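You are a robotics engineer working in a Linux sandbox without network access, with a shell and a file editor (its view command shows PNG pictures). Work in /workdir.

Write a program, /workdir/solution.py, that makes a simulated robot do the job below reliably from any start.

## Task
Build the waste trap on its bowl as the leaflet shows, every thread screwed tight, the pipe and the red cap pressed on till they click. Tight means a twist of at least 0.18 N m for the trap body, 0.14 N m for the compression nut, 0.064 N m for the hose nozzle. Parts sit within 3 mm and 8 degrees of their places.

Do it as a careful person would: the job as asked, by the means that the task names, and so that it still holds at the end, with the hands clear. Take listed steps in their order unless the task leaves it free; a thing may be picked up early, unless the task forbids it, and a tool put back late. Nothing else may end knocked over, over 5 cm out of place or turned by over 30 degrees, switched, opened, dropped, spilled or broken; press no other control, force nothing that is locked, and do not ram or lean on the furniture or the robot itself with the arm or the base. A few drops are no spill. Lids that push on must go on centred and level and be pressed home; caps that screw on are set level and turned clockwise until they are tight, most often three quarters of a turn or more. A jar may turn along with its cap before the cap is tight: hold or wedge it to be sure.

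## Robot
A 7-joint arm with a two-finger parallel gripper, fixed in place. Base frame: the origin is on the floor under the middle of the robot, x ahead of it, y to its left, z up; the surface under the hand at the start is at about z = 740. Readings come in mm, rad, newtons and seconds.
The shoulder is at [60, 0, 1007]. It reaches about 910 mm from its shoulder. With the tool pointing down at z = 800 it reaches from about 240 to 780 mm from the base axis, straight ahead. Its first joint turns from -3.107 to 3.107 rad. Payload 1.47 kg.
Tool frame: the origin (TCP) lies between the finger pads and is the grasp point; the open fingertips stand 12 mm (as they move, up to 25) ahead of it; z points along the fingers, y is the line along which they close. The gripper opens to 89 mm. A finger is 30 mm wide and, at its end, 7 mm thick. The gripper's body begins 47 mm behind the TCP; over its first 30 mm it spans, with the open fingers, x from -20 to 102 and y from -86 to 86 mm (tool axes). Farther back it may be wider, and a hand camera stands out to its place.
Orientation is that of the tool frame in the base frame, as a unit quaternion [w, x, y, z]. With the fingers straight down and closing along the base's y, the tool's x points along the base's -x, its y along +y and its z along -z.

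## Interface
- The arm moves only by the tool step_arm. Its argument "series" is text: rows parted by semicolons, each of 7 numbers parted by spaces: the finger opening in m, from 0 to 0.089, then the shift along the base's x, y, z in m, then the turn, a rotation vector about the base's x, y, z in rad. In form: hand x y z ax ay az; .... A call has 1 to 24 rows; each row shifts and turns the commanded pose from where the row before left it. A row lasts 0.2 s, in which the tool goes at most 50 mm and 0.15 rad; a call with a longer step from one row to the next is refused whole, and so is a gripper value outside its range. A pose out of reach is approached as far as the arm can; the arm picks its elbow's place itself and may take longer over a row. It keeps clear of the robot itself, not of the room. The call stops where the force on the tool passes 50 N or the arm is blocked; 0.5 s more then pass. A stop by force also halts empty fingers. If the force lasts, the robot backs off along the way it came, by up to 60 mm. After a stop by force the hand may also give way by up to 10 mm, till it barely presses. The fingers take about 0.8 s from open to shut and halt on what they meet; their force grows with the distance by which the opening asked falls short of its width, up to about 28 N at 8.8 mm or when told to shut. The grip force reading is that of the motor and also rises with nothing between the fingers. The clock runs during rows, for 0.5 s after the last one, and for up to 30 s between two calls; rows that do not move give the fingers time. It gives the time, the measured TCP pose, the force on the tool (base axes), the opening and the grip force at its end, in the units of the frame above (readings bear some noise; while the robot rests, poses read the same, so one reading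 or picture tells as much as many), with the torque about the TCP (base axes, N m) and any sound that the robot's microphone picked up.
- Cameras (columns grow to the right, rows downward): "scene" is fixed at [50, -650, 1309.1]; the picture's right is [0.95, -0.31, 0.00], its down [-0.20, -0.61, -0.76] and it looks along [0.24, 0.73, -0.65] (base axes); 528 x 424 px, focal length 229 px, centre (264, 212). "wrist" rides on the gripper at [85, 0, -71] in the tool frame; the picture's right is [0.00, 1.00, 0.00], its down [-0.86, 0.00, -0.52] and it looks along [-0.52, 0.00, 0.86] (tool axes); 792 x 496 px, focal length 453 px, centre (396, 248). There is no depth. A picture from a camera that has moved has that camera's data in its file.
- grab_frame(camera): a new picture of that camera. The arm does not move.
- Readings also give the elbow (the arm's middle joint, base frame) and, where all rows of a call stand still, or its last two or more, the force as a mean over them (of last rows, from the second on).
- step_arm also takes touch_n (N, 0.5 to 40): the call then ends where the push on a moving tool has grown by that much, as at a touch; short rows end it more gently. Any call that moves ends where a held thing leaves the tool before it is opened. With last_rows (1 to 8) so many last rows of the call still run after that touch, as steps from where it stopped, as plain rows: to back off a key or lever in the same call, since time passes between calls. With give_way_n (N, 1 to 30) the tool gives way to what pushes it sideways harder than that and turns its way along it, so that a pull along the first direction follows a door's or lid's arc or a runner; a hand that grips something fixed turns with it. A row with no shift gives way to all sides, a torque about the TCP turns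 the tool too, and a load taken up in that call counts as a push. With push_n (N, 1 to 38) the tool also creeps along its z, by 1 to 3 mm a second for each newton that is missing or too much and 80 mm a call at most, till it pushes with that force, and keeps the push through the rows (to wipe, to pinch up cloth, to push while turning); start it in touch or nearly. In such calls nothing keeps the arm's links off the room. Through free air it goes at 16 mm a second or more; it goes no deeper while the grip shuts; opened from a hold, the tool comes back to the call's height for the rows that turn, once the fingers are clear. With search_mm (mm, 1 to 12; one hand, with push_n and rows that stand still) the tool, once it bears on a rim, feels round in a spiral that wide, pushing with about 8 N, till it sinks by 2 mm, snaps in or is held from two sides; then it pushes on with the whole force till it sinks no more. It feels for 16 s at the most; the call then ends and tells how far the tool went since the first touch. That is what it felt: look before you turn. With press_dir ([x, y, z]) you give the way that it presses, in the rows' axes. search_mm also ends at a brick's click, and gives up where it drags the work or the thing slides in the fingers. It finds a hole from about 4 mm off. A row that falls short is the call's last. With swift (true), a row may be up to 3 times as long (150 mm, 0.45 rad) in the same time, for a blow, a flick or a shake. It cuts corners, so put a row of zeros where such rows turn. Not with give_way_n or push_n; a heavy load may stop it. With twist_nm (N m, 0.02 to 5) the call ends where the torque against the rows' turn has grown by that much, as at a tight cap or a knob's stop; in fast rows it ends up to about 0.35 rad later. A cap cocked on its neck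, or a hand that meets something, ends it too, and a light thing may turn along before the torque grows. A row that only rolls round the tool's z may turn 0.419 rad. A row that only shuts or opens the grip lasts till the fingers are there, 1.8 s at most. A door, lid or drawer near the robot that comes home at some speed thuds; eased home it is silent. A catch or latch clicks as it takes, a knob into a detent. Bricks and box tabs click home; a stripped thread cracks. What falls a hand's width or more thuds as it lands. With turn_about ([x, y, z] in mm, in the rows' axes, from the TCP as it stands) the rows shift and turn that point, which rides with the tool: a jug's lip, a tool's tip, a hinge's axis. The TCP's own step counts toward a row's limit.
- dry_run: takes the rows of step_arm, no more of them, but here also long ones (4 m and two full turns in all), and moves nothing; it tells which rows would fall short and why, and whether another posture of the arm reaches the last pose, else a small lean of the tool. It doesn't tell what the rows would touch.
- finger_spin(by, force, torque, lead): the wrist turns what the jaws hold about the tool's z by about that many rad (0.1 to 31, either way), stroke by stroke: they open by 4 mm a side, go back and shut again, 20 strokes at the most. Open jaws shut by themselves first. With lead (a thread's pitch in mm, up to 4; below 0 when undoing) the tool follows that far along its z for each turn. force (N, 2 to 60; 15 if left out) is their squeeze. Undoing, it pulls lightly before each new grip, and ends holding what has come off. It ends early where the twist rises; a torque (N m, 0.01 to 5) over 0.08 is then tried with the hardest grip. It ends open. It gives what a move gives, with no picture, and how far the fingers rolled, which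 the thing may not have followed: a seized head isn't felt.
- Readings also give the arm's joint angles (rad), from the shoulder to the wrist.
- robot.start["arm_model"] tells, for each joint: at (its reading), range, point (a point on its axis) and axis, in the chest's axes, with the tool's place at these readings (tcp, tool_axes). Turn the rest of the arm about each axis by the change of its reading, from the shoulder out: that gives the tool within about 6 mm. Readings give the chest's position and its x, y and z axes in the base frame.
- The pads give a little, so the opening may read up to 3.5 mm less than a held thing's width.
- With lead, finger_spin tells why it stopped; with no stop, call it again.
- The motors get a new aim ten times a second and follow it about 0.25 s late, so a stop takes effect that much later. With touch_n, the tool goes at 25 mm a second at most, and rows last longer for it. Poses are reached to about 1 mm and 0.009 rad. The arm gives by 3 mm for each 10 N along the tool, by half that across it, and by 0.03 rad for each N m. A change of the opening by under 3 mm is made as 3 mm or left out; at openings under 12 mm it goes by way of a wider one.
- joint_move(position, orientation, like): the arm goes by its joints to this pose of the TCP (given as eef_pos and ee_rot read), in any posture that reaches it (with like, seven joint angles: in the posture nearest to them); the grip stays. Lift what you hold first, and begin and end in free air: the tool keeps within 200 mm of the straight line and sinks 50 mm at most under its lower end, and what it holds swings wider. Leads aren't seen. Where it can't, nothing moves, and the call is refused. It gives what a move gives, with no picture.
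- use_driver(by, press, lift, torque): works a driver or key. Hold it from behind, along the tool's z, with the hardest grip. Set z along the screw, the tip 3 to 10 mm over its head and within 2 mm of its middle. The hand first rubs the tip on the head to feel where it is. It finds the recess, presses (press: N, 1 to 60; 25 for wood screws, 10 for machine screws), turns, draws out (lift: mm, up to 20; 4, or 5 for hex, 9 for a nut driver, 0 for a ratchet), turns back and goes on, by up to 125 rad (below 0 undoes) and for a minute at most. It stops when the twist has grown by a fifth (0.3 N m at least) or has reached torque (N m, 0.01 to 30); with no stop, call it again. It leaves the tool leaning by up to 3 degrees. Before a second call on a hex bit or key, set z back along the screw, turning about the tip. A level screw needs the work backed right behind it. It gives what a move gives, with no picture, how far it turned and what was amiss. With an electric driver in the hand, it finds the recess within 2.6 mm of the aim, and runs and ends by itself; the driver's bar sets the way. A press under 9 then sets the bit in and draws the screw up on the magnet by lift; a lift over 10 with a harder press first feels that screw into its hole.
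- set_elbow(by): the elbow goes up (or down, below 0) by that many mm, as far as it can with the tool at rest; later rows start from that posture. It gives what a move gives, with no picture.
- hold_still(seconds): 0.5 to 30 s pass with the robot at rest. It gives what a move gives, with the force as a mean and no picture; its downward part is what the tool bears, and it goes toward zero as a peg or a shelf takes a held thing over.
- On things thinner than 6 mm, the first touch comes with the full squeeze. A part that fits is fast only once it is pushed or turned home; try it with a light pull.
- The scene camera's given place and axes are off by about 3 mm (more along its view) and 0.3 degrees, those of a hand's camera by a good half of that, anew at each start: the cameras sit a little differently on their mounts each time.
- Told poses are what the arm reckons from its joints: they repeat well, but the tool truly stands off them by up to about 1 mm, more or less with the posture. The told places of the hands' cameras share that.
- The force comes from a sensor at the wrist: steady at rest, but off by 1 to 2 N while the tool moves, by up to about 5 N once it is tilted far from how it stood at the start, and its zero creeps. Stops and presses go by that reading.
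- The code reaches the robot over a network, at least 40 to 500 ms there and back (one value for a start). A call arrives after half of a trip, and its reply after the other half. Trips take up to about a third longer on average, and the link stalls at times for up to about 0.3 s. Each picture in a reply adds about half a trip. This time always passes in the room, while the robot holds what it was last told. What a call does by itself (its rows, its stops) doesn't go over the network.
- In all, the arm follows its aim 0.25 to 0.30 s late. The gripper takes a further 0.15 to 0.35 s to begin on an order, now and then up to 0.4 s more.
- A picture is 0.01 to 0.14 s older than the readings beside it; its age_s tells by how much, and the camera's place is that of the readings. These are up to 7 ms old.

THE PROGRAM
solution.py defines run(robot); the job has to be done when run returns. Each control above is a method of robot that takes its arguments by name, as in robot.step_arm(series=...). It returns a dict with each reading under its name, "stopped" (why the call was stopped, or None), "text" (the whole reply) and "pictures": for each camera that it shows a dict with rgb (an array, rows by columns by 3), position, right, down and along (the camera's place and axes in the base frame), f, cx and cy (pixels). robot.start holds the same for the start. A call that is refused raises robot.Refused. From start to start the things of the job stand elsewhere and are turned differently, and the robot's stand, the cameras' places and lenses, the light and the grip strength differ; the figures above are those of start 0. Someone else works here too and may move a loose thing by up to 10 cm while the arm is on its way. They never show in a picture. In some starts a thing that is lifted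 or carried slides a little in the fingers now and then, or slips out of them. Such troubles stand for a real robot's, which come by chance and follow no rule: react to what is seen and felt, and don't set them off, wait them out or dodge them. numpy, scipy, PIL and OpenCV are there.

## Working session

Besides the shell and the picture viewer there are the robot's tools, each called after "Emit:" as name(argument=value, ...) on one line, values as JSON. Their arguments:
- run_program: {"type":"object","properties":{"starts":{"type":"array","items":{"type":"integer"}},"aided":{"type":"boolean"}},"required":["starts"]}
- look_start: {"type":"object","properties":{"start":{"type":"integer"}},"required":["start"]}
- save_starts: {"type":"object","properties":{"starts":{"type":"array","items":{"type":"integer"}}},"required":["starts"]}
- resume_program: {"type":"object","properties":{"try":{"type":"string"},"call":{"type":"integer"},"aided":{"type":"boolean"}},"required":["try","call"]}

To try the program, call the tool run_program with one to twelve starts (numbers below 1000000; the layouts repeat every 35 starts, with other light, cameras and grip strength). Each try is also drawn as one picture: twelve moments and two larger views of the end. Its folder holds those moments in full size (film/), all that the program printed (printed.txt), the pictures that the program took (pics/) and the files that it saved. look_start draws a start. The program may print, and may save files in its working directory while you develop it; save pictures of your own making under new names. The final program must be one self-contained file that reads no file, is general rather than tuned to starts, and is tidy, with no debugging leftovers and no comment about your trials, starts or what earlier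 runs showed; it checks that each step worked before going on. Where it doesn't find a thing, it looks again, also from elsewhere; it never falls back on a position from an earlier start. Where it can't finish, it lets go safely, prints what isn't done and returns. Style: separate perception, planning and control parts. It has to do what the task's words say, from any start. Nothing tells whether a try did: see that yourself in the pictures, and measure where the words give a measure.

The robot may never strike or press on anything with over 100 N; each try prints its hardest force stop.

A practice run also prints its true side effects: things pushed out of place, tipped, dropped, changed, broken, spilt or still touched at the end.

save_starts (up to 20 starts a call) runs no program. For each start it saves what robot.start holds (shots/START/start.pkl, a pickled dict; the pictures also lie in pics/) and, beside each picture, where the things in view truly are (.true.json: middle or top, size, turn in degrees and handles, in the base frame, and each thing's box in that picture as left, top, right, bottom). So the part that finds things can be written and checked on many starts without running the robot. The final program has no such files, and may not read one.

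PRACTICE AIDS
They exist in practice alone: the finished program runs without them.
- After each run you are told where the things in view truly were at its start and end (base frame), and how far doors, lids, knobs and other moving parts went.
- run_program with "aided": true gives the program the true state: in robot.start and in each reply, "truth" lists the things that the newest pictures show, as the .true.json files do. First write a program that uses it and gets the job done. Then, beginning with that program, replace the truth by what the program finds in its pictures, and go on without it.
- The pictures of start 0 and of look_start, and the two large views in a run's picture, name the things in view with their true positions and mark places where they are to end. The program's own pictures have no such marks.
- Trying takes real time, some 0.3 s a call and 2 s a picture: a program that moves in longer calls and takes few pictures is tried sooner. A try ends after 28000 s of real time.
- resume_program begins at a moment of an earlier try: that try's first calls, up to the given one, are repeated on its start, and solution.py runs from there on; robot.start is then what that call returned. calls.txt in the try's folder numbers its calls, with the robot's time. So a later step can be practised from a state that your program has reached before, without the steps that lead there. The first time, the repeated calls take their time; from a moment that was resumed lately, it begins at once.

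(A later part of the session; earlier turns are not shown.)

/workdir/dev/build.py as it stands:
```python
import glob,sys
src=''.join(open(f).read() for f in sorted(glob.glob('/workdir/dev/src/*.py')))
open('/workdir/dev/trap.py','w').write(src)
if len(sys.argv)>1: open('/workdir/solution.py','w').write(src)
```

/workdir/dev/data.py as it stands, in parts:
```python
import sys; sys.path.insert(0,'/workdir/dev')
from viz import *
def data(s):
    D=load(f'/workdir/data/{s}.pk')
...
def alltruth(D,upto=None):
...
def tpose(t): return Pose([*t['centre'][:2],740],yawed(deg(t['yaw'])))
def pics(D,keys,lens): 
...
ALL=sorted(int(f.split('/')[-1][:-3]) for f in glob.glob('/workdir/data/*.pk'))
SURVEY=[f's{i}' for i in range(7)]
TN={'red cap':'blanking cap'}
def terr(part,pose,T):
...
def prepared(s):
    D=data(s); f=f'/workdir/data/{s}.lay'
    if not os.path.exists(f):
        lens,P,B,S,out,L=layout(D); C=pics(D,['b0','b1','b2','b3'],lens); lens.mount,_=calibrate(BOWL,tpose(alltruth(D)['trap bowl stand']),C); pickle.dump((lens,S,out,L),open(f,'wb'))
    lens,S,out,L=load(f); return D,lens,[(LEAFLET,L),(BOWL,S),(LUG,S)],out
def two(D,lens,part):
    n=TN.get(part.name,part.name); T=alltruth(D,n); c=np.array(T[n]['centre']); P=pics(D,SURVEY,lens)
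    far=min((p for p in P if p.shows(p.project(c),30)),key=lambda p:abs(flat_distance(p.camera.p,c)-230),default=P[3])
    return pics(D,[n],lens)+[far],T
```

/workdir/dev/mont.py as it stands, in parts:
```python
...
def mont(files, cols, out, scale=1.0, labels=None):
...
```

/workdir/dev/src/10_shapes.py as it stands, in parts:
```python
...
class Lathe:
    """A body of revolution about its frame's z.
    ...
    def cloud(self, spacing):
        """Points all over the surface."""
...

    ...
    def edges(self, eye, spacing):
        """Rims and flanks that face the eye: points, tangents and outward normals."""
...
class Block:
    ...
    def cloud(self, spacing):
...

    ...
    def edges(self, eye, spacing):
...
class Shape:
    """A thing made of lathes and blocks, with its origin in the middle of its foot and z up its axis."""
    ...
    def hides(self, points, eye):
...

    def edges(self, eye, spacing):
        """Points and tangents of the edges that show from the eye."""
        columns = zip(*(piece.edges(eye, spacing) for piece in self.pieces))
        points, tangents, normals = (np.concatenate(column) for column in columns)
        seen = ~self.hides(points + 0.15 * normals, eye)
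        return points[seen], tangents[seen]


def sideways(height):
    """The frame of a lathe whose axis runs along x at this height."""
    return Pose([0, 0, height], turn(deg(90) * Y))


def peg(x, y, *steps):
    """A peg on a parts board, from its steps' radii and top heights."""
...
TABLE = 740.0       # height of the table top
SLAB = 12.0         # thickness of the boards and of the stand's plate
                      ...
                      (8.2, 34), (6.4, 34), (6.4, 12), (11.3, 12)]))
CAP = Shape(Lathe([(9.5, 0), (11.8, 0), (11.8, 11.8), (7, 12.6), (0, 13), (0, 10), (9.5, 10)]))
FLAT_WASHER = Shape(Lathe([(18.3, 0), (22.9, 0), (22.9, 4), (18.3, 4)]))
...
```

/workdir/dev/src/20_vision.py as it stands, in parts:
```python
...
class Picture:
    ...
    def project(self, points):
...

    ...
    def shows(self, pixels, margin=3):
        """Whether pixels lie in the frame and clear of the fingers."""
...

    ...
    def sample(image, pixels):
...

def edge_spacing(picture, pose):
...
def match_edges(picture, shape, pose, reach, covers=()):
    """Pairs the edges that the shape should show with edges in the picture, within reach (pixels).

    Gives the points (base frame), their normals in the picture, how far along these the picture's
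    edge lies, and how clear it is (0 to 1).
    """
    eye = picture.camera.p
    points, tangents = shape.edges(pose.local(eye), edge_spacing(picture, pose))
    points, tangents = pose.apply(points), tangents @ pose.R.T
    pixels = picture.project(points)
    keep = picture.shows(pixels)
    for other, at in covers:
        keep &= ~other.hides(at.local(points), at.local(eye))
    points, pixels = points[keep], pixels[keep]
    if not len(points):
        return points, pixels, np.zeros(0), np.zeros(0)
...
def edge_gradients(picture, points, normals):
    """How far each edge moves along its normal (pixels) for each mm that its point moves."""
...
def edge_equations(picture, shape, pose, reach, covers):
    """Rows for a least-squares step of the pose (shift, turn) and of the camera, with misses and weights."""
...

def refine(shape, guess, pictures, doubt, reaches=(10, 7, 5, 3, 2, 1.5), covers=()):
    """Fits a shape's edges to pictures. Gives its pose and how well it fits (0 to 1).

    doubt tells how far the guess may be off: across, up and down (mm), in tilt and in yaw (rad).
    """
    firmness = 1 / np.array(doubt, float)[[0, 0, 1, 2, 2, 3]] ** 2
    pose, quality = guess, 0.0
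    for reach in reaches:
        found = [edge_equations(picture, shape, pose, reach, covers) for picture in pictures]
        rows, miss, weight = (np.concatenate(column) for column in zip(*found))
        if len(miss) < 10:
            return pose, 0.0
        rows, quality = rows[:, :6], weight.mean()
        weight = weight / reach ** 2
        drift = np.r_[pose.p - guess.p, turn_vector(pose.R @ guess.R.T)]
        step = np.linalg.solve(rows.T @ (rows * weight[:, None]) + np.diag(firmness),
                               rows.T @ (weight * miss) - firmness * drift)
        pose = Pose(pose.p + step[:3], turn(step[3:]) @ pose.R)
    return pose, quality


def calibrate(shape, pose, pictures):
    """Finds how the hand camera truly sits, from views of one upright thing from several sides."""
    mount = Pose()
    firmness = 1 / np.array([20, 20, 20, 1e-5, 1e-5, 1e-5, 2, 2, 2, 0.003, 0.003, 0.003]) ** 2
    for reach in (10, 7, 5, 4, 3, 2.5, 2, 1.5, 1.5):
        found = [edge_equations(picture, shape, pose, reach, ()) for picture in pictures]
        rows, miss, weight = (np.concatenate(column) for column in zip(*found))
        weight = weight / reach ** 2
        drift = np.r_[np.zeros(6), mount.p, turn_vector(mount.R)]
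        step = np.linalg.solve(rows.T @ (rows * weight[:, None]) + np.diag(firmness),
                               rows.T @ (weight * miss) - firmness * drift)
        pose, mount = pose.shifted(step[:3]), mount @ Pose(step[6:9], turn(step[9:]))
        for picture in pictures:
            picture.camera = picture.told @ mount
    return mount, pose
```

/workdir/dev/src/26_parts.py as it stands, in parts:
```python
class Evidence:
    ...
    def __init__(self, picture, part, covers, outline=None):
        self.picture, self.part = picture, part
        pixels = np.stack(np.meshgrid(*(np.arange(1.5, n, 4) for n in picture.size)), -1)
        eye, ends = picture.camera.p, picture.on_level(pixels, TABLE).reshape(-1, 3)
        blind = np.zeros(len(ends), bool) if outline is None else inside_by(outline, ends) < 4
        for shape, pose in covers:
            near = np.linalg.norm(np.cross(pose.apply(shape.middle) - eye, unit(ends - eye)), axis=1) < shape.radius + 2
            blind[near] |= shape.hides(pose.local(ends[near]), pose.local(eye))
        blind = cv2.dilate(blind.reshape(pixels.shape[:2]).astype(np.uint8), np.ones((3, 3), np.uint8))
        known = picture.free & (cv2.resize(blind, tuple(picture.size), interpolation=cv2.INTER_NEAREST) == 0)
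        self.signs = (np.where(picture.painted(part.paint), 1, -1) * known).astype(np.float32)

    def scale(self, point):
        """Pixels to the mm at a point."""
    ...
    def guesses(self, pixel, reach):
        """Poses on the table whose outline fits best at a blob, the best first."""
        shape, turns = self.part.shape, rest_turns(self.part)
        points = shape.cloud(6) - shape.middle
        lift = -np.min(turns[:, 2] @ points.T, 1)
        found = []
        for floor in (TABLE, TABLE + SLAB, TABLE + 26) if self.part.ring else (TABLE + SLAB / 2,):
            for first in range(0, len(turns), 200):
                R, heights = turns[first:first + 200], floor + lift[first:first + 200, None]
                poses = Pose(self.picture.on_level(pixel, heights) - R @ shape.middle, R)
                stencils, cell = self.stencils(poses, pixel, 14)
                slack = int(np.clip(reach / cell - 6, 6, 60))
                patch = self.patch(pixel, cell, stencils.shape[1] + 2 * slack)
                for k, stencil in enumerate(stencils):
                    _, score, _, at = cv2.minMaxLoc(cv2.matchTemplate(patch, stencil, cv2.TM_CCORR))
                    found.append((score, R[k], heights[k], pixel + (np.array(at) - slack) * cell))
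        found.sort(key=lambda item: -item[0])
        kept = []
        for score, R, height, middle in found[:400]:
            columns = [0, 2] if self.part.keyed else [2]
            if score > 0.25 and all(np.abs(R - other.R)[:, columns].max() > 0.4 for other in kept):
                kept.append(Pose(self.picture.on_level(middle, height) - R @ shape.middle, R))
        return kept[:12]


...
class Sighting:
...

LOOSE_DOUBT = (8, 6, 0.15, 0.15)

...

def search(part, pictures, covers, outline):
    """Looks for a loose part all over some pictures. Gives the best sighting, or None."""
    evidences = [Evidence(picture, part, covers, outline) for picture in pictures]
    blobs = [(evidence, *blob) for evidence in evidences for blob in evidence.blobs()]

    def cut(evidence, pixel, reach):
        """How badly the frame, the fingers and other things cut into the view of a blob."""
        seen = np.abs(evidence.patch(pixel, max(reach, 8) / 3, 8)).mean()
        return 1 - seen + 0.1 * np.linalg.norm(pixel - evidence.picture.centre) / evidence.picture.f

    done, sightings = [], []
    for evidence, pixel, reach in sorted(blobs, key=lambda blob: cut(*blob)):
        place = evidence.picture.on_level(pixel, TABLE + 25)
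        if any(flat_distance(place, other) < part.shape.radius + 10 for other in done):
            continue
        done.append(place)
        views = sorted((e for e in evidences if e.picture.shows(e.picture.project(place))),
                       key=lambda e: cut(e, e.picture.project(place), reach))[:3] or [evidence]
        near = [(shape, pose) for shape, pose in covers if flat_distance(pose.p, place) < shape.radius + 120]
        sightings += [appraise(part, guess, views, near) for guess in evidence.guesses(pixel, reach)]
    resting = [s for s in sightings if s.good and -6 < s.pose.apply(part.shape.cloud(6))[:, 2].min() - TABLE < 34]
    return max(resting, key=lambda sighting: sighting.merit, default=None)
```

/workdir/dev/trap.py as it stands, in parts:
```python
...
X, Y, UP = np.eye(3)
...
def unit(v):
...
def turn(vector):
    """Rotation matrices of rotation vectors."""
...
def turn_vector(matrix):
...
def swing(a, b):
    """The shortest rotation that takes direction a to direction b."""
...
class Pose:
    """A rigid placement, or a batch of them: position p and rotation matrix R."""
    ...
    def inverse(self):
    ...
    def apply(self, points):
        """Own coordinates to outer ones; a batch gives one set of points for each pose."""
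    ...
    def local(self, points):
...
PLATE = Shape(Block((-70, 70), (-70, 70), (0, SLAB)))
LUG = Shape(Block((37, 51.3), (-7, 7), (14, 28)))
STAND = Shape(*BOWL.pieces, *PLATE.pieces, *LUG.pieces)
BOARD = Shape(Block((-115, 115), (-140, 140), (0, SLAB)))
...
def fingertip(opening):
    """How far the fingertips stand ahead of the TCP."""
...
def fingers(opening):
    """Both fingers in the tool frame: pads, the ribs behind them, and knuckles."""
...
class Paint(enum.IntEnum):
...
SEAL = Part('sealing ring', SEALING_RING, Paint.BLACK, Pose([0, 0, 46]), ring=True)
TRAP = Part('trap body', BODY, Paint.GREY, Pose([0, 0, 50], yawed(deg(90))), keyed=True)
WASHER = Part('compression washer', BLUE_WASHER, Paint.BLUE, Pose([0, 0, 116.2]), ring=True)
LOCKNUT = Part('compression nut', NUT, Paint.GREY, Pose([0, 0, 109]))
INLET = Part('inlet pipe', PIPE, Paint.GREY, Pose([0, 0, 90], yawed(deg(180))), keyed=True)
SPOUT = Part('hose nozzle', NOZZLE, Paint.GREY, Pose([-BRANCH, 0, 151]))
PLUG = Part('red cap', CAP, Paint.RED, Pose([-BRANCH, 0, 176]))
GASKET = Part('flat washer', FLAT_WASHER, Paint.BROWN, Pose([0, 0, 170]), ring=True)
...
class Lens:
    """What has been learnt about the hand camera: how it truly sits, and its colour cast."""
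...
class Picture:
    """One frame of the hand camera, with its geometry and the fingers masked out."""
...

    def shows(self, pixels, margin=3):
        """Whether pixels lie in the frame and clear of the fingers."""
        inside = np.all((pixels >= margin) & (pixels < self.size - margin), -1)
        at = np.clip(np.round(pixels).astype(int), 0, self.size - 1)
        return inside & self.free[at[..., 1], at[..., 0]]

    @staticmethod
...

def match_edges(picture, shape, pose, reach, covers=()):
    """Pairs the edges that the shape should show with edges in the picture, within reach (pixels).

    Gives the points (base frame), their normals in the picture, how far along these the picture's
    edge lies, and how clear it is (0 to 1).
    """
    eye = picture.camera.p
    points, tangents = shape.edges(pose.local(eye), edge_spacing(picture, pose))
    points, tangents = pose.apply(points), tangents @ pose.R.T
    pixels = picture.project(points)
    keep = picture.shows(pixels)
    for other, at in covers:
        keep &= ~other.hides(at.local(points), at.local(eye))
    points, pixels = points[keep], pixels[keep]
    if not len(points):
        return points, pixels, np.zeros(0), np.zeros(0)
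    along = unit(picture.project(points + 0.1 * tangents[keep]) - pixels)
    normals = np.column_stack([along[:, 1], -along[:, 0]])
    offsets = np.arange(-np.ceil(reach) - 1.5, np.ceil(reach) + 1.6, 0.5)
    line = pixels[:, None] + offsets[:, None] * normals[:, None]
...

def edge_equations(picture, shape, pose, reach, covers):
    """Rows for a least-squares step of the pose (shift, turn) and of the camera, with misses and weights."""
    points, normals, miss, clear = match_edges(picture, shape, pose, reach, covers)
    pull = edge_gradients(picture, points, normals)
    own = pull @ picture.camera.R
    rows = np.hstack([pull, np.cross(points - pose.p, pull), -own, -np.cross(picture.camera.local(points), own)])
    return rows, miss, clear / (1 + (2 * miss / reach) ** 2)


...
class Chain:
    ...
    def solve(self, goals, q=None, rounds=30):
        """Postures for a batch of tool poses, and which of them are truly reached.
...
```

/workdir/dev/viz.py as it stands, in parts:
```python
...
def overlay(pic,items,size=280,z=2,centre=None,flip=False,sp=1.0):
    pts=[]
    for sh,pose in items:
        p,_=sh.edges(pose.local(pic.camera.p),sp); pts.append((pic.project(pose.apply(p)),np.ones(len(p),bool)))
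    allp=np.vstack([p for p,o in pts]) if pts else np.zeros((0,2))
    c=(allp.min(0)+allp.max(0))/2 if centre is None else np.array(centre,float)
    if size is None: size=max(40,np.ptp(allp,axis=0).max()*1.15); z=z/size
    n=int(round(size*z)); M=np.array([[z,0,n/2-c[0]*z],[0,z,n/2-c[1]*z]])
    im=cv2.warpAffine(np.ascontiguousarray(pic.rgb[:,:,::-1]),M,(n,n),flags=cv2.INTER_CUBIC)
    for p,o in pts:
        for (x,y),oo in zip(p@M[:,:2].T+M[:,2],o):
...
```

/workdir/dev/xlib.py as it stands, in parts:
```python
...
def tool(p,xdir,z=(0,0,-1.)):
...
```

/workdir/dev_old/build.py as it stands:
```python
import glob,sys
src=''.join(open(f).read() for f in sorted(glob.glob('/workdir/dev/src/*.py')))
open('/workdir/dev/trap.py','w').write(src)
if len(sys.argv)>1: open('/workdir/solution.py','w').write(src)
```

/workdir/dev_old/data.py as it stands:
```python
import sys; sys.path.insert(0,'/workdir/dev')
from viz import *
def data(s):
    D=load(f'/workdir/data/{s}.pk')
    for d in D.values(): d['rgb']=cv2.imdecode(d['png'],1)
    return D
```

View /workdir/out/a.png

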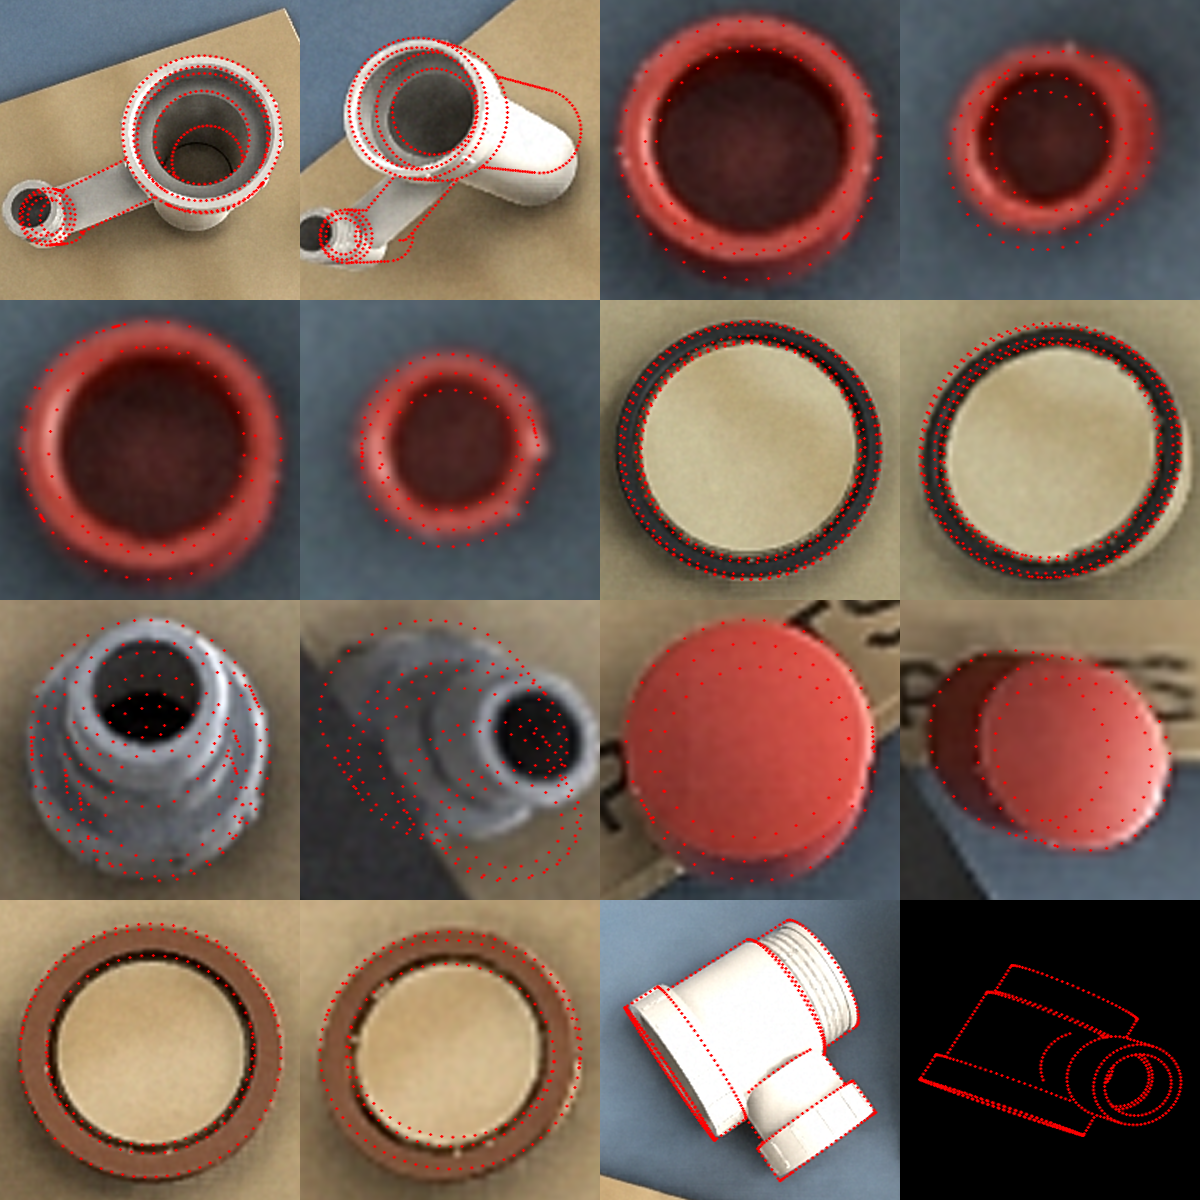

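```bash
cd /workdir; python3 - <<'E'
p='/workdir/dev/src/10_shapes.py'
s=open(p).read()
s=s.replace("CAP = Shape(Lathe([(9.5, 0), (11.8, 0), (11.8, 11.8), (7, 12.6), (0, 13), (0, 10), (9.5, 10)]))","CAP = Shape(Lathe([(8.7, 0), (11.8, 0), (11.8, 11.8), (7, 12.6), (0, 13), (0, 10), (8.7, 10)]))")
s=s.replace('''        seen = ~self.hides(points + 0.15 * normals, eye)
        return points[seen], tangents[seen]
''','''        seen = ~self.hides(points + 0.15 * normals, eye)
        return points[seen], tangents[seen], normals[seen]

    def outline(self, eye, spacing):
        """Points of the edges behind which the background shows."""
        points, _, normals = self.edges(eye, spacing)
        beside = points + 0.3 * normals
        return points[~self.hides(beside, 2 * beside - eye)]
''').replace('"""Points and tangents of the edges that show from the eye."""','"""Points, tangents and outward normals of the edges that show from the eye."""')
open(p,'w').write(s)
p='/workdir/dev/viz.py'
s=open(p).read().replace("p,_=sh.edges","p,_,_=sh.edges"); open(p,'w').write(s)
p='/workdir/dev/src/20_vision.py'
s=open(p).read().replace("points, tangents = shape.edges","points, tangents, _ = shape.edges")
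i=s.index('def refine('); j=s.index('def calibrate')
s=s[:i]+'''def fit_step(pose, guess, doubt, rows, miss, weight):
    """One least-squares step of a pose.

    doubt tells how far the guess may be off: across, up and down (mm), in tilt and in yaw (rad).
    """
    firmness = 1 / np.array(doubt, float)[[0, 0, 1, 2, 2, 3]] ** 2
    drift = np.r_[pose.p - guess.p, turn_vector(pose.R @ guess.R.T)]
    step = np.linalg.solve(rows.T @ (rows * weight[:, None]) + np.diag(firmness), rows.T @ (weight * miss) - firmness * drift)
    return Pose(pose.p + step[:3], turn(step[3:]) @ pose.R)


def refine(shape, guess, pictures, doubt, reaches=(10, 7, 5, 3, 2, 1.5), covers=()):
    """Fits a shape's edges to pictures. Gives its pose and the share of its edges that were found."""
    pose, sharpness = guess, 0.0
    for reach in reaches:
        found = [edge_equations(picture, shape, pose, reach, covers) for picture in pictures]
        rows, miss, weight = (np.concatenate(column) for column in zip(*found))
        if len(miss) < 10:
            return pose, 0.0
        pose, sharpness = fit_step(pose, guess, doubt, rows[:, :6], miss, weight / reach ** 2), weight.mean()
    return pose, sharpness


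'''+s[j:]
open(p,'w').write(s)
p='/workdir/dev/src/26_parts.py'
s=open(p).read()
s=s.replace('''        self.signs = (np.where(picture.painted(part.paint), 1, -1) * known).astype(np.float32)
''','''        murky = (picture.tones.max(-1) < np.log(50)) | (picture.paints == Paint.BROWN) & (part.paint == Paint.RED)
        self.signs = (np.where(picture.painted(part.paint), 1, np.where(murky, 0, -1)) * known).astype(np.float32)

    @functools.cached_property
    def field(self):
        """Distance from the painted patches (pixels, below 0 inside), its gradient, and the signs."""
        painted = cv2.medianBlur((self.signs > 0).astype(np.uint8), 3 if self.part.ring else 5)
        outside, inside = (cv2.distanceTransform(mask, cv2.DIST_L2, 5) for mask in (1 - painted, painted))
        distance = cv2.GaussianBlur(outside - inside, (0, 0), 1.0)
        return np.dstack([distance, *np.gradient(distance)[::-1], np.abs(self.signs)])

    def outline_equations(self, pose, reach):
        """Rows, misses and weights that draw the part's outline onto the border of the paint."""
        picture = self.picture
        points = pose.apply(self.part.shape.outline(pose.local(picture.camera.p), 2 * edge_spacing(picture, pose)))
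        points = points[picture.shows(picture.project(points))]
        if not len(points):
            return np.zeros((0, 6)), np.zeros(0), np.zeros(0)
        pixels = picture.project(points)
        found = picture.sample(self.field, pixels[None])[0]
        distance, normals = found[:, 0], unit(found[:, 1:3])
        known = picture.sample(self.field, (pixels - (distance[:, None] - 2) * normals)[None])[0, :, 3]
        pull, reach = edge_gradients(picture, points, normals), reach * self.scale(pose.p)
        return np.hstack([pull, np.cross(points - pose.p, pull)]), -distance, known * found[:, 3] / (reach ** 2 + distance ** 2)
''')
i=s.index('LOOSE_DOUBT'); j=s.index('def search')
s=s[:i]+'''LOOSE_DOUBT = (15, 10, 0.3, 0.3)
CLOSE_DOUBT = (2, 2, 0.06, 0.06)
LEVEL_DOUBT = (4, 0.3, 1e-4, 0.1)


def floors(part):
    """The heights at which a part may stand: table, board, and for a ring its peg."""
    return TABLE + np.array([0, SLAB, 26] if part.ring else [0, SLAB])


def draw_in(guess, evidences, doubt):
    """Moves a rough guess till its outline lies on the border of the paint."""
    pose = guess
    for reach in (6, 5, 4, 3, 2, 1.5, 1, 1):
        found = [evidence.outline_equations(pose, reach) for evidence in evidences]
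        pose = fit_step(pose, guess, doubt, *(np.concatenate(column) for column in zip(*found)))
    return pose


def appraise(part, guess, evidences, covers, doubt, reaches=(4, 3, 2, 1.5)):
    """Fits a part's edges from a close guess, and tells how well the pictures bear the result out."""
    pictures = [evidence.picture for evidence in evidences]
    pose, sharpness = refine(part.shape, guess, pictures, doubt, reaches, covers)
    agreement, judged = np.array([evidence.agreement(pose) for evidence in evidences]).T
    outline = np.sum(agreement * judged) / max(judged.sum(), 0.4)
    weights = np.concatenate([edge_equations(picture, part.shape, pose, 1.5, covers)[2] for picture in pictures])
    rims = sum(2 * np.pi * part.shape.radius / edge_spacing(picture, pose) for picture in pictures)
    return Sighting(pose, outline, sharpness, outline + 0.4 * np.sum(weights - 0.3) / rims)


def alike(part, a, b, within):
    columns = [0, 2] if part.keyed else [2]
    return np.abs(a.R - b.R)[:, columns].max() < within and np.linalg.norm(a.p - b.p) < 40 * within


def sightings_from(part, guesses, evidences, covers):
    """Works rough guesses out. One that stands nearly on end is also tried squarely on each floor."""
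    shape, drawn, squared = part.shape, [], []
    for guess in guesses:
        pose = draw_in(guess, evidences, LOOSE_DOUBT)
        if not any(alike(part, pose, other, 0.08) for other in drawn):
            drawn.append(pose)
    found = [appraise(part, pose, evidences, covers, CLOSE_DOUBT) for pose in drawn]
    best = max(found, key=lambda sighting: sighting.outline, default=None)
    if best is not None and abs(best.pose.axis[2]) > 0.75 and part is not INLET:
        centre = best.pose.apply(shape.middle)
        for floor, axis in itertools.product(floors(part), (UP,) if part.ring else (UP, -UP)):
            R = swing(best.pose.axis, axis) @ best.pose.R
            guess = Pose([*centre[:2], floor + shape.height / 2] - R @ shape.middle, R)
            sighting = appraise(part, draw_in(guess, evidences, LEVEL_DOUBT), evidences, covers, LEVEL_DOUBT)
            sighting.merit += 0.05
            squared.append(sighting)
    return [s for s in found + squared if s.good and -6 < s.pose.apply(shape.cloud(6))[:, 2].min() - TABLE < 34]


'''+s[j:]
i=s.index("        sightings += [appraise")
s=s[:i]+'''        sightings += sightings_from(part, evidence.guesses(pixel, reach), views, near)
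    return max(sightings, key=lambda sighting: sighting.merit, default=None)
'''
s=s.replace("for floor in (TABLE, TABLE + SLAB, TABLE + 26) if self.part.ring else (TABLE + SLAB / 2,):","for floor in floors(self.part) if self.part.ring else [TABLE + SLAB / 2]:")
open(p,'w').write(s)
E
python3 dev/build.py; cat > /tmp/t2.py <<'E'
import sys; sys.path.insert(0,'/workdir/dev')
from data import *
for s in [int(a) for a in sys.argv[1:]] or ALL:
    D,lens,covers,out=prepared(s); o=f"{s:2d}"; t0=time.process_time()
    for part in (INLET,TRAP,LOCKNUT,SPOUT,PLUG,WASHER,GASKET,SEAL):
        n=TN.get(part.name,part.name)
        if n not in D: continue
        V,T=two(D,lens,part); r=search(part,V,covers,out)
        o+=f" |{part.name[-4:]} "+(terr(part,r.pose,T)+f" {r.outline:.2f} {r.sharpness:.2f}"[:].replace('0.','.') if r else 'NONE')
        if r: covers.append((part.shape,r.pose))
    print(o,round(time.process_time()-t0),flush=True)
E
cat > dev/par.sh <<'E'
(python3 $1 0 1 2 3 5 6 > /tmp/a.txt 2>&1 & python3 $1 16 18 19 23 27 28 > /tmp/b.txt 2>&1; wait); cat /tmp/a.txt /tmp/b.txt
E
sh dev/par.sh /tmp/t2.py
```

```text
 0 |pipe 0.7/0 .93 .55 |body 1.2/2 .95 .46 | nut 2.2/1 .92 .46 |sher 1.8/0 .95 .52 |ring 3.6/1 .81 .58 13
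 1 |pipe 2.0/-1 .94 .47 |body 2.7/0 .93 .43 | nut 1.8/0 .88 .42 |zzle 2.1/0 .89 .46 | cap 2.3/0 .96 .58 |sher 2.1/0 .89 .46 |sher 2.1/0 .85 .66 |ring 5.2/2 .80 .62 14
 2 |pipe 1.6/1 .97 .56 |body 1.0/0 .95 .51 | nut 0.5/0 .94 .51 |zzle 2.8/1 .88 .57 | cap 1.3/-0 .96 .62 |sher 1.1/0 .92 .49 |sher 1.4/0 .92 .71 |ring 1.1/0 .81 .60 14
 3 |pipe 1.5/1 .98 .65 |body 0.9/0 .95 .65 | nut 1.3/0 .96 .56 |zzle 2.1/0 .95 .60 | cap 2.5/173 .95 .45 |sher 1.2/0 .95 .56 |sher 1.1/0 .93 .73 |ring 1.8/0 .92 .62 16
 5 |pipe 0.6/0 .94 .65 |body 1.3/0 .94 .58 | nut 1.8/0 .92 .55 |zzle 0.6/0 .90 .56 | cap 3.4/-4 .97 .68 |sher 1.6/0 .93 .54 |sher 0.6/0 .92 .74 |ring 0.6/0 .85 .62 16
 6 |pipe 3.6/0 .97 .59 |body 3.4/0 .94 .54 | nut 2.5/-1 .90 .49 |zzle 2.0/0 .85 .51 | cap 6.1/11 .97 .60 |sher 5.5/1 .93 .56 |sher 6.0/3 .85 .74 |ring 4.0/7 .84 .58 17
16 |pipe 1.2/-0 .94 .63 |body 1.2/0 .95 .55 | nut 0.5/-1 .94 .55 |zzle 1.3/0 .91 .62 | cap 0.7/0 .99 .75 |sher 0.7/0 .93 .57 |sher 1.0/0 .90 .73 |ring 1.3/0 .87 .61 14
18 |pipe 2.3/1 .95 .59 |body 0.9/0 .94 .51 |zzle 1.8/0 .94 .56 | cap 1.2/0 .96 .67 |sher 2.0/2 .95 .52 |sher 1.5/0 .91 .73 |ring 3.0/3 .91 .62 12
19 |pipe 2.5/0 .96 .49 |body 1.4/0 .94 .48 | nut 4.6/2 .84 .44 |zzle 5.6/1 .95 .52 | cap 2.9/28 .97 .55 |sher 5.6/1 .93 .51 |sher 2.0/0 .85 .66 |ring 6.2/5 .79 .54 13
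23 |pipe 2.5/-0 .98 .54 |body 2.1/0 .96 .51 | nut 3.1/0 .91 .47 |zzle 1.4/0 .83 .56 | cap 2.5/-5 .96 .69 |sher 3.5/2 .95 .55 |sher 1.5/0 .92 .74 |ring 2.2/0 .82 .62 15
27 |pipe 1.8/-1 .95 .54 |body 1.9/0 .96 .50 | nut 2.0/1 .88 .43 |zzle 2.0/0 .90 .49 | cap 4.2/-4 .95 .62 |sher 1.7/0 .94 .48 |sher 2.8/2 .87 .71 |ring 2.1/2 .83 .61 15
28 |pipe 2.0/-0 .95 .60 |body 2.8/-0 .97 .55 | nut 2.1/6 .90 .53 |zzle 2.8/0 .92 .60 | cap 2.4/-0 .95 .66 |sher 2.0/0 .93 .55 |sher 1.6/0 .91 .77 |ring 2.1/0 .84 .62 14
```

```bash
cd /workdir; cat > /tmp/t.py <<'E'
import sys; sys.path.insert(0,'/workdir/dev')
from data import *
import trap
def bundle(things,pictures,extra,zs=1.0):
    mount=Pose(); n=len(things); poses=[p for s,p in things]; k=np.zeros(2); p0=[p.p.copy() for p in poses]
    def proj(self,points):
        local=self.camera.local(points); u=local[...,:2]/np.maximum(local[...,2:],1e-3); r2=np.minimum(np.sum(u*u,-1,keepdims=True),2)
        return self.centre+self.f*u*(1+k[0]+k[1]*r2)
    old=Picture.project; Picture.project=proj
    for pic in pictures: pic.camera=pic.told
    firm=1/np.r_[np.tile([20,20,zs,1e-5,1e-5,.05],n),2,2,2,.004,.004,.004,extra,extra]**2
    for reach in (10,7,5,4,3,2.5,2,1.5,1.5,1.5):
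        H=np.diag(firm); g=-firm*np.r_[np.concatenate([np.r_[P.p-q,0,0,0] for P,q in zip(poses,p0)]),mount.p,turn_vector(mount.R),k]; W=[]
        for i,(sh,_) in enumerate(things):
            for pic in pictures:
                rows,miss,w=edge_equations(pic,sh,poses[i],reach,())
                if not len(w): continue
                pts,nor,_,_=match_edges(pic,sh,poses[i],reach); u=(pic.project(pts)-pic.centre); e=np.sum(u*nor,1)
                A=np.zeros((len(w),6*n+8)); A[:,6*i:6*i+6]=rows[:,:6]; A[:,-8:-2]=rows[:,6:]; A[:,-2]=e; A[:,-1]=e*np.sum(u*u,1)/pic.f**2
                W.append(w); w=w/reach**2; H+=A.T@(A*w[:,None]); g+=A.T@(w*miss)
        d=np.linalg.solve(H,g); poses=[Pose(P.p+d[6*i:6*i+3],turn(d[6*i+3:6*i+6])@P.R) for i,P in enumerate(poses)]
        mount=mount@Pose(d[-8:-5],turn(d[-5:-2])); k+=d[-2:]
        for pic in pictures: pic.camera=pic.told@mount
    Picture.project=old
    return f"m {mount.p} {np.degrees(turn_vector(mount.R))} k {k*100} q {np.concatenate(W).mean():.3f} err {np.array([P.p-q for P,q in zip(poses,p0)]).ravel().round(1)}"
for s in (6,19,3,16):
    D,lens,covers,out=prepared(s); T=alltruth(D); print(s,lens.mount.p,np.degrees(turn_vector(lens.mount.R)))
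    B=pics(D,['b0','b1','b2','b3'],lens); A=pics(D,list(D),lens); st=(STAND,tpose(T['trap bowl stand']))
    th=[(BOARD,tpose(T['trap parts board'])),(BOARD,tpose(T['inlet parts board'])),st]
    print('  stand',bundle([st],B,1e-6)); print('  all  ',bundle(th,A,1e-6)); print('  all+k',bundle(th,A,.03))
E
python3 /tmp/t.py
```

```text
6 [ 0.44 -0.27  0.86] [-0.33  0.31  0.07]
  stand m [1.51 0.28 2.01] [-0.49  0.08 -0.17] k [-0. -0.] q 0.493 err [ 0.1  0.8 -0.3]
  all   m [2.36 1.5  2.61] [-0.19 -0.12  0.03] k [-0. -0.] q 0.632 err [-0.7  1.  -0.2 -0.1  0.8 -0.1  0.   0.7 -0.5]
  all+k m [2.35 1.46 2.9 ] [-0.19 -0.12  0.03] k [-0.1  -0.03] q 0.632 err [-0.6  1.  -0.2 -0.1  0.8 -0.1  0.   0.7 -0.5]
19 [-1.13  0.94  3.14] [ 0.02 -0.12 -0.05]
  stand m [-1.38 -0.44  2.02] [-0.4 -0.1  0.2] k [-0. -0.] q 0.450 err [ 0.7 -0.7  0.6]
  all   m [-2.4   0.3   1.71] [-0.31  0.15  0.02] k [ 0. -0.] q 0.544 err [ 0.8 -2.   2.2 -0.1 -2.   1.2  0.4 -0.9  1. ]
  all+k m [-2.36  0.25  1.55] [-0.31  0.14  0.02] k [ 0.18 -0.34] q 0.549 err [ 0.8 -1.9  2.3 -0.1 -2.   1.3  0.5 -0.9  0.9]
3 [ 0.11 -1.25 -0.46] [-0.12 -0.17 -0.02]
  stand m [-0.6  -1.78 -1.72] [-0.31  0.03 -0.06] k [-0. -0.] q 0.548 err [0.9 0.3 0.1]
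  all   m [ 0.15 -1.26 -0.87] [-0.06 -0.15 -0.04] k [-0. -0.] q 0.562 err [ 1.5  0.3  0.1  1.2  0.4 -0.4  1.   0.3 -0.8]
  all+k m [ 0.16 -1.28 -0.74] [-0.06 -0.15 -0.04] k [-0.03 -0.06] q 0.563 err [ 1.5  0.3  0.2  1.2  0.4 -0.4  1.   0.3 -0.8]
16 [ 0.66 -0.13  1.99] [-0.03 -0.    0.04]
  stand m [ 0.45 -0.23  0.18] [-0.11  0.04 -0.06] k [-0. -0.] q 0.521 err [-0.7  0.5  0.1]
  all   m [ 0.52 -0.26  1.35] [0.   0.03 0.15] k [-0.  0.] q 0.611 err [-0.5  0.6  0.1 -0.8  0.3  0.1 -0.6  0.6 -0.6]
  all+k m [ 0.56 -0.29  1.86] [0.   0.03 0.16] k [-0.22  0.12] q 0.611 err [-0.6  0.6  0.3 -0.7  0.3  0.  -0.6  0.6 -0.6]
```

```bash
cd /workdir; cat > /tmp/v.py <<'E'
import sys; sys.path.insert(0,'/workdir/dev')
from data import *
ims=[]
for s,k,m in ((3,'hose nozzle',Pose([.15,-1.26,-.87],turn(deg([-.06,-.15,-.04])))),(6,'trap body',Pose([2.36,1.5,2.61],turn(deg([-.19,-.12,.03]))))):
    D=data(s); lens=Lens(); lens.mount=m; p=pics(D,[k],lens)[0]; print(D[k]['w']); p.rgb=(255*(p.rgb/255)**0.6).astype(np.uint8)
    for c in ((185,425),(607,425)): ims.append(overlay(p,[(fingers(D[k]['w']),p.tool)],160,2.5,centre=c,sp=2))
mont(ims,4,'out/a.png',1.0)
E
python3 /tmp/v.py && echo ok
```

```text
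88.8
88.7
ok
```

View /workdir/out/a.png

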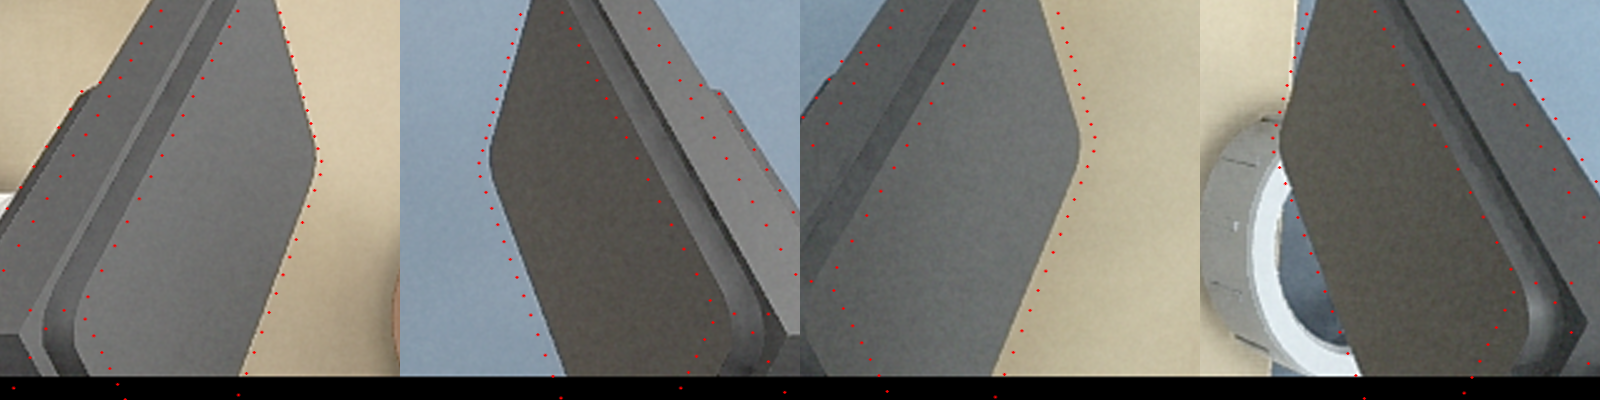

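```bash
cd /workdir; python3 - <<'E'
p='/workdir/dev/src/20_vision.py'
s=open(p).read()
i=s.index('def calibrate')
s=s[:i]+'''class PadOutline:
    """The far edge and the end of each open finger pad in the tool frame, as the hand camera sees them."""

    def __init__(self, opening):
        self.corner = np.array([-15, opening / 2, fingertip(opening)])

    def edges(self, eye, spacing):
        runs = [(self.corner + length * along, along) for along in (X, -UP) for length in np.arange(5, 25, spacing / 2)]
        points, tangents = np.array(runs).swapaxes(0, 1)
        return np.vstack([points, points * [1, -1, 1]]), np.vstack([tangents, tangents]), None


def calibrate(lens, pictures, slabs, opening):
    """Finds how the hand camera truly sits, from the finger pads near by and from slabs on the table far off.

    slabs are pairs of shape and pose; they are given back with their poses mended.
    """
    count, start = len(slabs), [pose for _, pose in slabs]
    firmness = 1 / np.r_[np.tile([20, 20, 0.7, 1e-5, 1e-5, 0.05], count), 2, 2, 2, 0.004, 0.004, 0.004] ** 2
    for reach in (12, 8, 6, 4, 3, 2, 1.5, 1.5):
        drift = [np.r_[pose.p - first.p, 0, 0, 0] for (_, pose), first in zip(slabs, start)]
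        left, right = np.diag(firmness), -firmness * np.concatenate([*drift, lens.mount.p, turn_vector(lens.mount.R)])
        for picture in pictures:
            for k, (shape, pose) in enumerate([*slabs, (PadOutline(opening), picture.tool)]):
                rows, miss, weight = edge_equations(picture, shape, pose, reach, (), masked=k < count)
                wide = np.zeros((len(rows), len(firmness)))
                wide[:, 6 * k:6 * k + 6], wide[:, -6:] = rows[:, :6], rows[:, 6:]
                left += wide.T @ (wide * weight[:, None]) / reach ** 2
                right += wide.T @ (weight * miss) / reach ** 2
        steps = np.linalg.solve(left, right).reshape(-1, 6)
        slabs = [(shape, Pose(pose.p + step[:3], turn(step[3:]) @ pose.R)) for (shape, pose), step in zip(slabs, steps)]
        lens.mount = lens.mount @ Pose(steps[-1, :3], turn(steps[-1, 3:]))
        for picture in pictures:
            picture.camera = picture.told @ lens.mount
    return slabs
'''
s=s.replace("def match_edges(picture, shape, pose, reach, covers=()):","def match_edges(picture, shape, pose, reach, covers, masked):")
s=s.replace("    keep = picture.shows(pixels)\n","    keep = picture.shows(pixels) if masked else picture.frames(pixels)\n")
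s=s.replace("def edge_equations(picture, shape, pose, reach, covers):","def edge_equations(picture, shape, pose, reach, covers, masked=True):").replace("match_edges(picture, shape, pose, reach, covers)\n","match_edges(picture, shape, pose, reach, covers, masked)\n")
s=s.replace('''    def shows(self, pixels, margin=3):
        """Whether pixels lie in the frame and clear of the fingers."""
        inside = np.all((pixels >= margin) & (pixels < self.size - margin), -1)
        at = np.clip(np.round(pixels).astype(int), 0, self.size - 1)
        return inside & self.free[at[..., 1], at[..., 0]]
''','''    def frames(self, pixels):
        return np.all((pixels >= 3) & (pixels < self.size - 3), -1)

    def shows(self, pixels):
        """Whether pixels lie in the frame and clear of the fingers."""
        at = np.clip(np.round(pixels), 0, self.size - 1).astype(int)
        return self.frames(pixels) & self.free[at[..., 1], at[..., 0]]
''')
open(p,'w').write(s)
E
python3 dev/build.py; sed -i 's/p.shows(p.project(c),30)/p.shows(p.project(c)+np.array([[0,0],[25,25],[-25,-25],[25,-25],[-25,25]])).all()/' dev/data.py; cat > /tmp/t.py <<'E'
import sys; sys.path.insert(0,'/workdir/dev')
from data import *
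import trap
PO=trap.PadOutline
class No:
    def __init__(s,o): pass
    def edges(s,e,sp): return np.zeros((0,3)),np.zeros((0,3)),None
for s in [int(a) for a in sys.argv[1:]]:
    D=data(s); T=alltruth(D); lens=Lens(); A=pics(D,list(D),lens); trap.PadOutline=No
    th=[(BOARD,tpose(T['trap parts board'])),(BOARD,tpose(T['inlet parts board'])),(Shape(*PLATE.pieces,*LUG.pieces),tpose(T['trap bowl stand']))]
    calibrate(lens,A,th,88.7); sh=np.zeros(3); w=D['s0']['w']
    for reach in (8,5,3,2,1.5,1.5):
        H=np.eye(3)*.01; g=np.zeros(3); o=PO(w); o.corner=o.corner+sh; W=[]
        for p in A[:7]:
            pts,nor,miss,clear=match_edges(p,o,p.tool,reach,(),False); J=edge_gradients(p,pts,nor)@p.tool.R; J[:,1]*=np.sign(p.tool.local(pts)[:,1]); wt=clear/(1+(2*miss/reach)**2)
            H+=J.T@(J*wt[:,None]); g+=J.T@(wt*miss); W.append(wt)
        ray=unit(o.corner-[85,0,-71]); sh+=np.linalg.solve(H+1e4*np.outer(Y*0+ray,ray)*0+np.diag([0,0,0]),g)
    print(s,lens.mount.p,np.degrees(turn_vector(lens.mount.R)),'pad',sh,w,np.concatenate(W).mean().round(2),flush=True)
E
sh dev/par.sh /tmp/t.py
```

```text
0 [-0.23 -0.04 -1.67] [-0.07  0.    0.11] pad [-98.43  44.18  79.71] 88.7 0.6
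1 [0.39 0.42 0.34] [-0.26 -0.13 -0.07] pad [-309.39  140.54  255.23] 88.8 0.54
2 [-0.64  0.86 -0.07] [ 0.08  0.14 -0.08] pad [-89.88  40.69  72.53] 88.9 0.34
3 [ 0.27 -1.31 -1.08] [-0.06 -0.16 -0.03] pad [-336.7   148.88  273.99] 88.8 0.68
5 [-1.86  1.25  2.23] [ 0.    0.07 -0.15] pad [-16.39   8.17  13.14] 88.7 0.38
6 [2.43 1.71 2.53] [-0.16 -0.11  0.05] pad [ 2.97 -0.74 -3.02] 88.7 0.4
16 [ 0.56 -0.4   1.3 ] [-0.01  0.02  0.15] pad [ 4.87 -1.59 -4.34] 88.7 0.31
18 [ 2.03 -1.09 -3.96] [ 0.11 -0.23  0.09] pad [-72.12  32.31  60.12] 88.8 0.34
19 [-2.56  0.7   1.6 ] [-0.26  0.15  0.  ] pad [-44.19  19.89  34.3 ] 88.7 0.24
23 [ 0.49 -2.25 -1.82] [-0.05 -0.37  0.12] pad [-220.43   96.64  175.03] 88.8 0.5
27 [ 1.51 -1.66 -1.77] [-0.14  0.07  0.05] pad [-80.35  35.89  63.56] 88.8 0.59
28 [ 0.74  0.62 -0.54] [ 0.03  0.2  -0.06] pad [-97.76  44.5   79.13] 88.8 0.55
```

```bash
cd /workdir; sed -i 's/np.diag(\[0,0,0\])/np.diag([0,0,1e8])/' /tmp/t.py; sh dev/par.sh /tmp/t.py
```

```text
0 [-0.23 -0.04 -1.67] [-0.07  0.    0.11] pad [-1.53  1.27  0.  ] 88.7 0.34
1 [0.39 0.42 0.34] [-0.26 -0.13 -0.07] pad [0.35 0.23 0.  ] 88.8 0.29
2 [-0.64  0.86 -0.07] [ 0.08  0.14 -0.08] pad [-3.06  1.43  0.  ] 88.9 0.27
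3 [ 0.27 -1.31 -1.08] [-0.06 -0.16 -0.03] pad [ 0.63 -0.27  0.  ] 88.8 0.14
5 [-1.86  1.25  2.23] [ 0.    0.07 -0.15] pad [-1.54  1.13  0.  ] 88.7 0.3
6 [2.43 1.71 2.53] [-0.16 -0.11  0.05] pad [-0.74  1.   -0.  ] 88.7 0.41
16 [ 0.56 -0.4   1.3 ] [-0.01  0.02  0.15] pad [-0.37  0.8   0.  ] 88.7 0.31
18 [ 2.03 -1.09 -3.96] [ 0.11 -0.23  0.09] pad [-0.27 -0.05  0.  ] 88.8 0.16
19 [-2.56  0.7   1.6 ] [-0.26  0.15  0.  ] pad [-2.05  0.99  0.  ] 88.7 0.15
23 [ 0.49 -2.25 -1.82] [-0.05 -0.37  0.12] pad [-0.91  1.18  0.  ] 88.8 0.37
27 [ 1.51 -1.66 -1.77] [-0.14  0.07  0.05] pad [-0.45  0.23  0.  ] 88.8 0.21
28 [ 0.74  0.62 -0.54] [ 0.03  0.2  -0.06] pad [-0.78  0.96  0.  ] 88.8 0.28
```

```bash
cd /workdir; cat > /tmp/t.py <<'E'
import sys; sys.path.insert(0,'/workdir/dev')
from data import *
M={0:([-0.23,-0.04,-1.67],[-0.07,0,0.11]),1:([0.39,0.42,0.34],[-0.26,-0.13,-0.07]),2:([-0.64,0.86,-0.07],[0.08,0.14,-0.08]),3:([0.27,-1.31,-1.08],[-0.06,-0.16,-0.03]),5:([-1.86,1.25,2.23],[0,0.07,-0.15]),6:([2.43,1.71,2.53],[-0.16,-0.11,0.05]),16:([0.56,-0.4,1.3],[-0.01,0.02,0.15]),18:([2.03,-1.09,-3.96],[0.11,-0.23,0.09]),19:([-2.56,0.7,1.6],[-0.26,0.15,0]),23:([0.49,-2.25,-1.82],[-0.05,-0.37,0.12]),27:([1.51,-1.66,-1.77],[-0.14,0.07,0.05]),28:([0.74,0.62,-0.54],[0.03,0.2,-0.06])}
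for s in ALL:
    D=data(s); lens=Lens(); lens.mount=Pose(M[s][0],turn(deg(M[s][1]))); A=pics(D,SURVEY,lens); p=A[0]; w=D['s0']['w']
    G=np.mean([a.rgb.astype(np.float32).mean(-1) for a in A],0); o=''
    for side in (-1,1):
        c=np.array([-15,side*(w/2+.7),fingertip(w)])
        for along,other in ((X,2),(-UP,0)):
            P=c+np.arange(5,25,1.)[:,None]*along; off=np.arange(-3,3.01,.1); e=np.eye(3)[other]*(-1 if other==2 else 1)
            px=p.project(p.tool.apply((P[:,None]+off[:,None]*e*2).reshape(-1,3))).reshape(len(P),len(off),2); v=p.sample(G,px); ok=p.frames(px).all(1)
            d=-np.gradient(cv2.GaussianBlur(v,(0,0),1.5),axis=1); k=d.argmax(1); r=(off[k]*2)[ok]; f=np.polyfit(np.arange(5,25,1.)[ok]-12,r,1)
            o+=f" | {f[1]:5.2f} {f[0]*100:4.1f}"
    print(f'{s:2d}',o,round(p.f),(p.tool.inverse()@p.told).p)
E
python3 /tmp/t.py
```

```text
 0  |  1.55 -1.5 | -0.07  1.0 |  1.01  0.4 | -1.20  0.0 453 [ 85.2   -0.34 -71.03]
 1  |  3.00  0.0 |  1.86 -1.2 | -1.00 -0.0 | -2.54  1.4 453 [ 85.19  -1.58 -71.16]
 2  | -0.03  0.4 | -2.80 -0.0 |  2.60  0.0 |  0.60 -0.0 453 [ 85.06   0.48 -71.6 ]
 3  |  1.40  0.0 |  1.80  0.0 | -1.51 -1.3 | -1.20  0.0 453 [ 86.29  -1.09 -70.43]
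 5  |  1.03 -0.5 | -0.75  1.6 |  1.00  0.0 | -1.00  0.0 453 [ 85.14  -0.59 -71.57]
 6  |  2.80  0.0 |  0.60 -0.0 |  0.03 -0.5 | -2.60  0.0 453 [ 84.81  -1.47 -71.92]
16  |  2.00 -0.0 | -0.20  0.0 |  0.41 -0.0 | -1.88 -1.6 453 [ 84.56  -0.32 -71.53]
18  |  1.15 -1.5 |  1.98 -0.4 | -0.80 -0.0 | -0.60  0.0 453 [ 86.08  -0.69 -70.38]
19  |  0.80  0.0 | -1.91  1.7 |  2.40  0.0 |  0.20  0.0 453 [ 85.24   1.08 -71.39]
23  |  0.12 -1.1 | -2.88 -1.8 |  2.80  0.0 |  0.83  1.1 453 [ 84.67   0.36 -71.41]
27  |  0.50 -1.4 |  0.40  0.0 |  0.80  0.0 |  0.71 -2.0 453 [ 86.09  -0.32 -70.52]
28  |  1.80  0.0 |  1.34  1.3 |  0.20 -0.0 | -0.80  0.0 453 [ 86.24  -0.51 -70.42]
```

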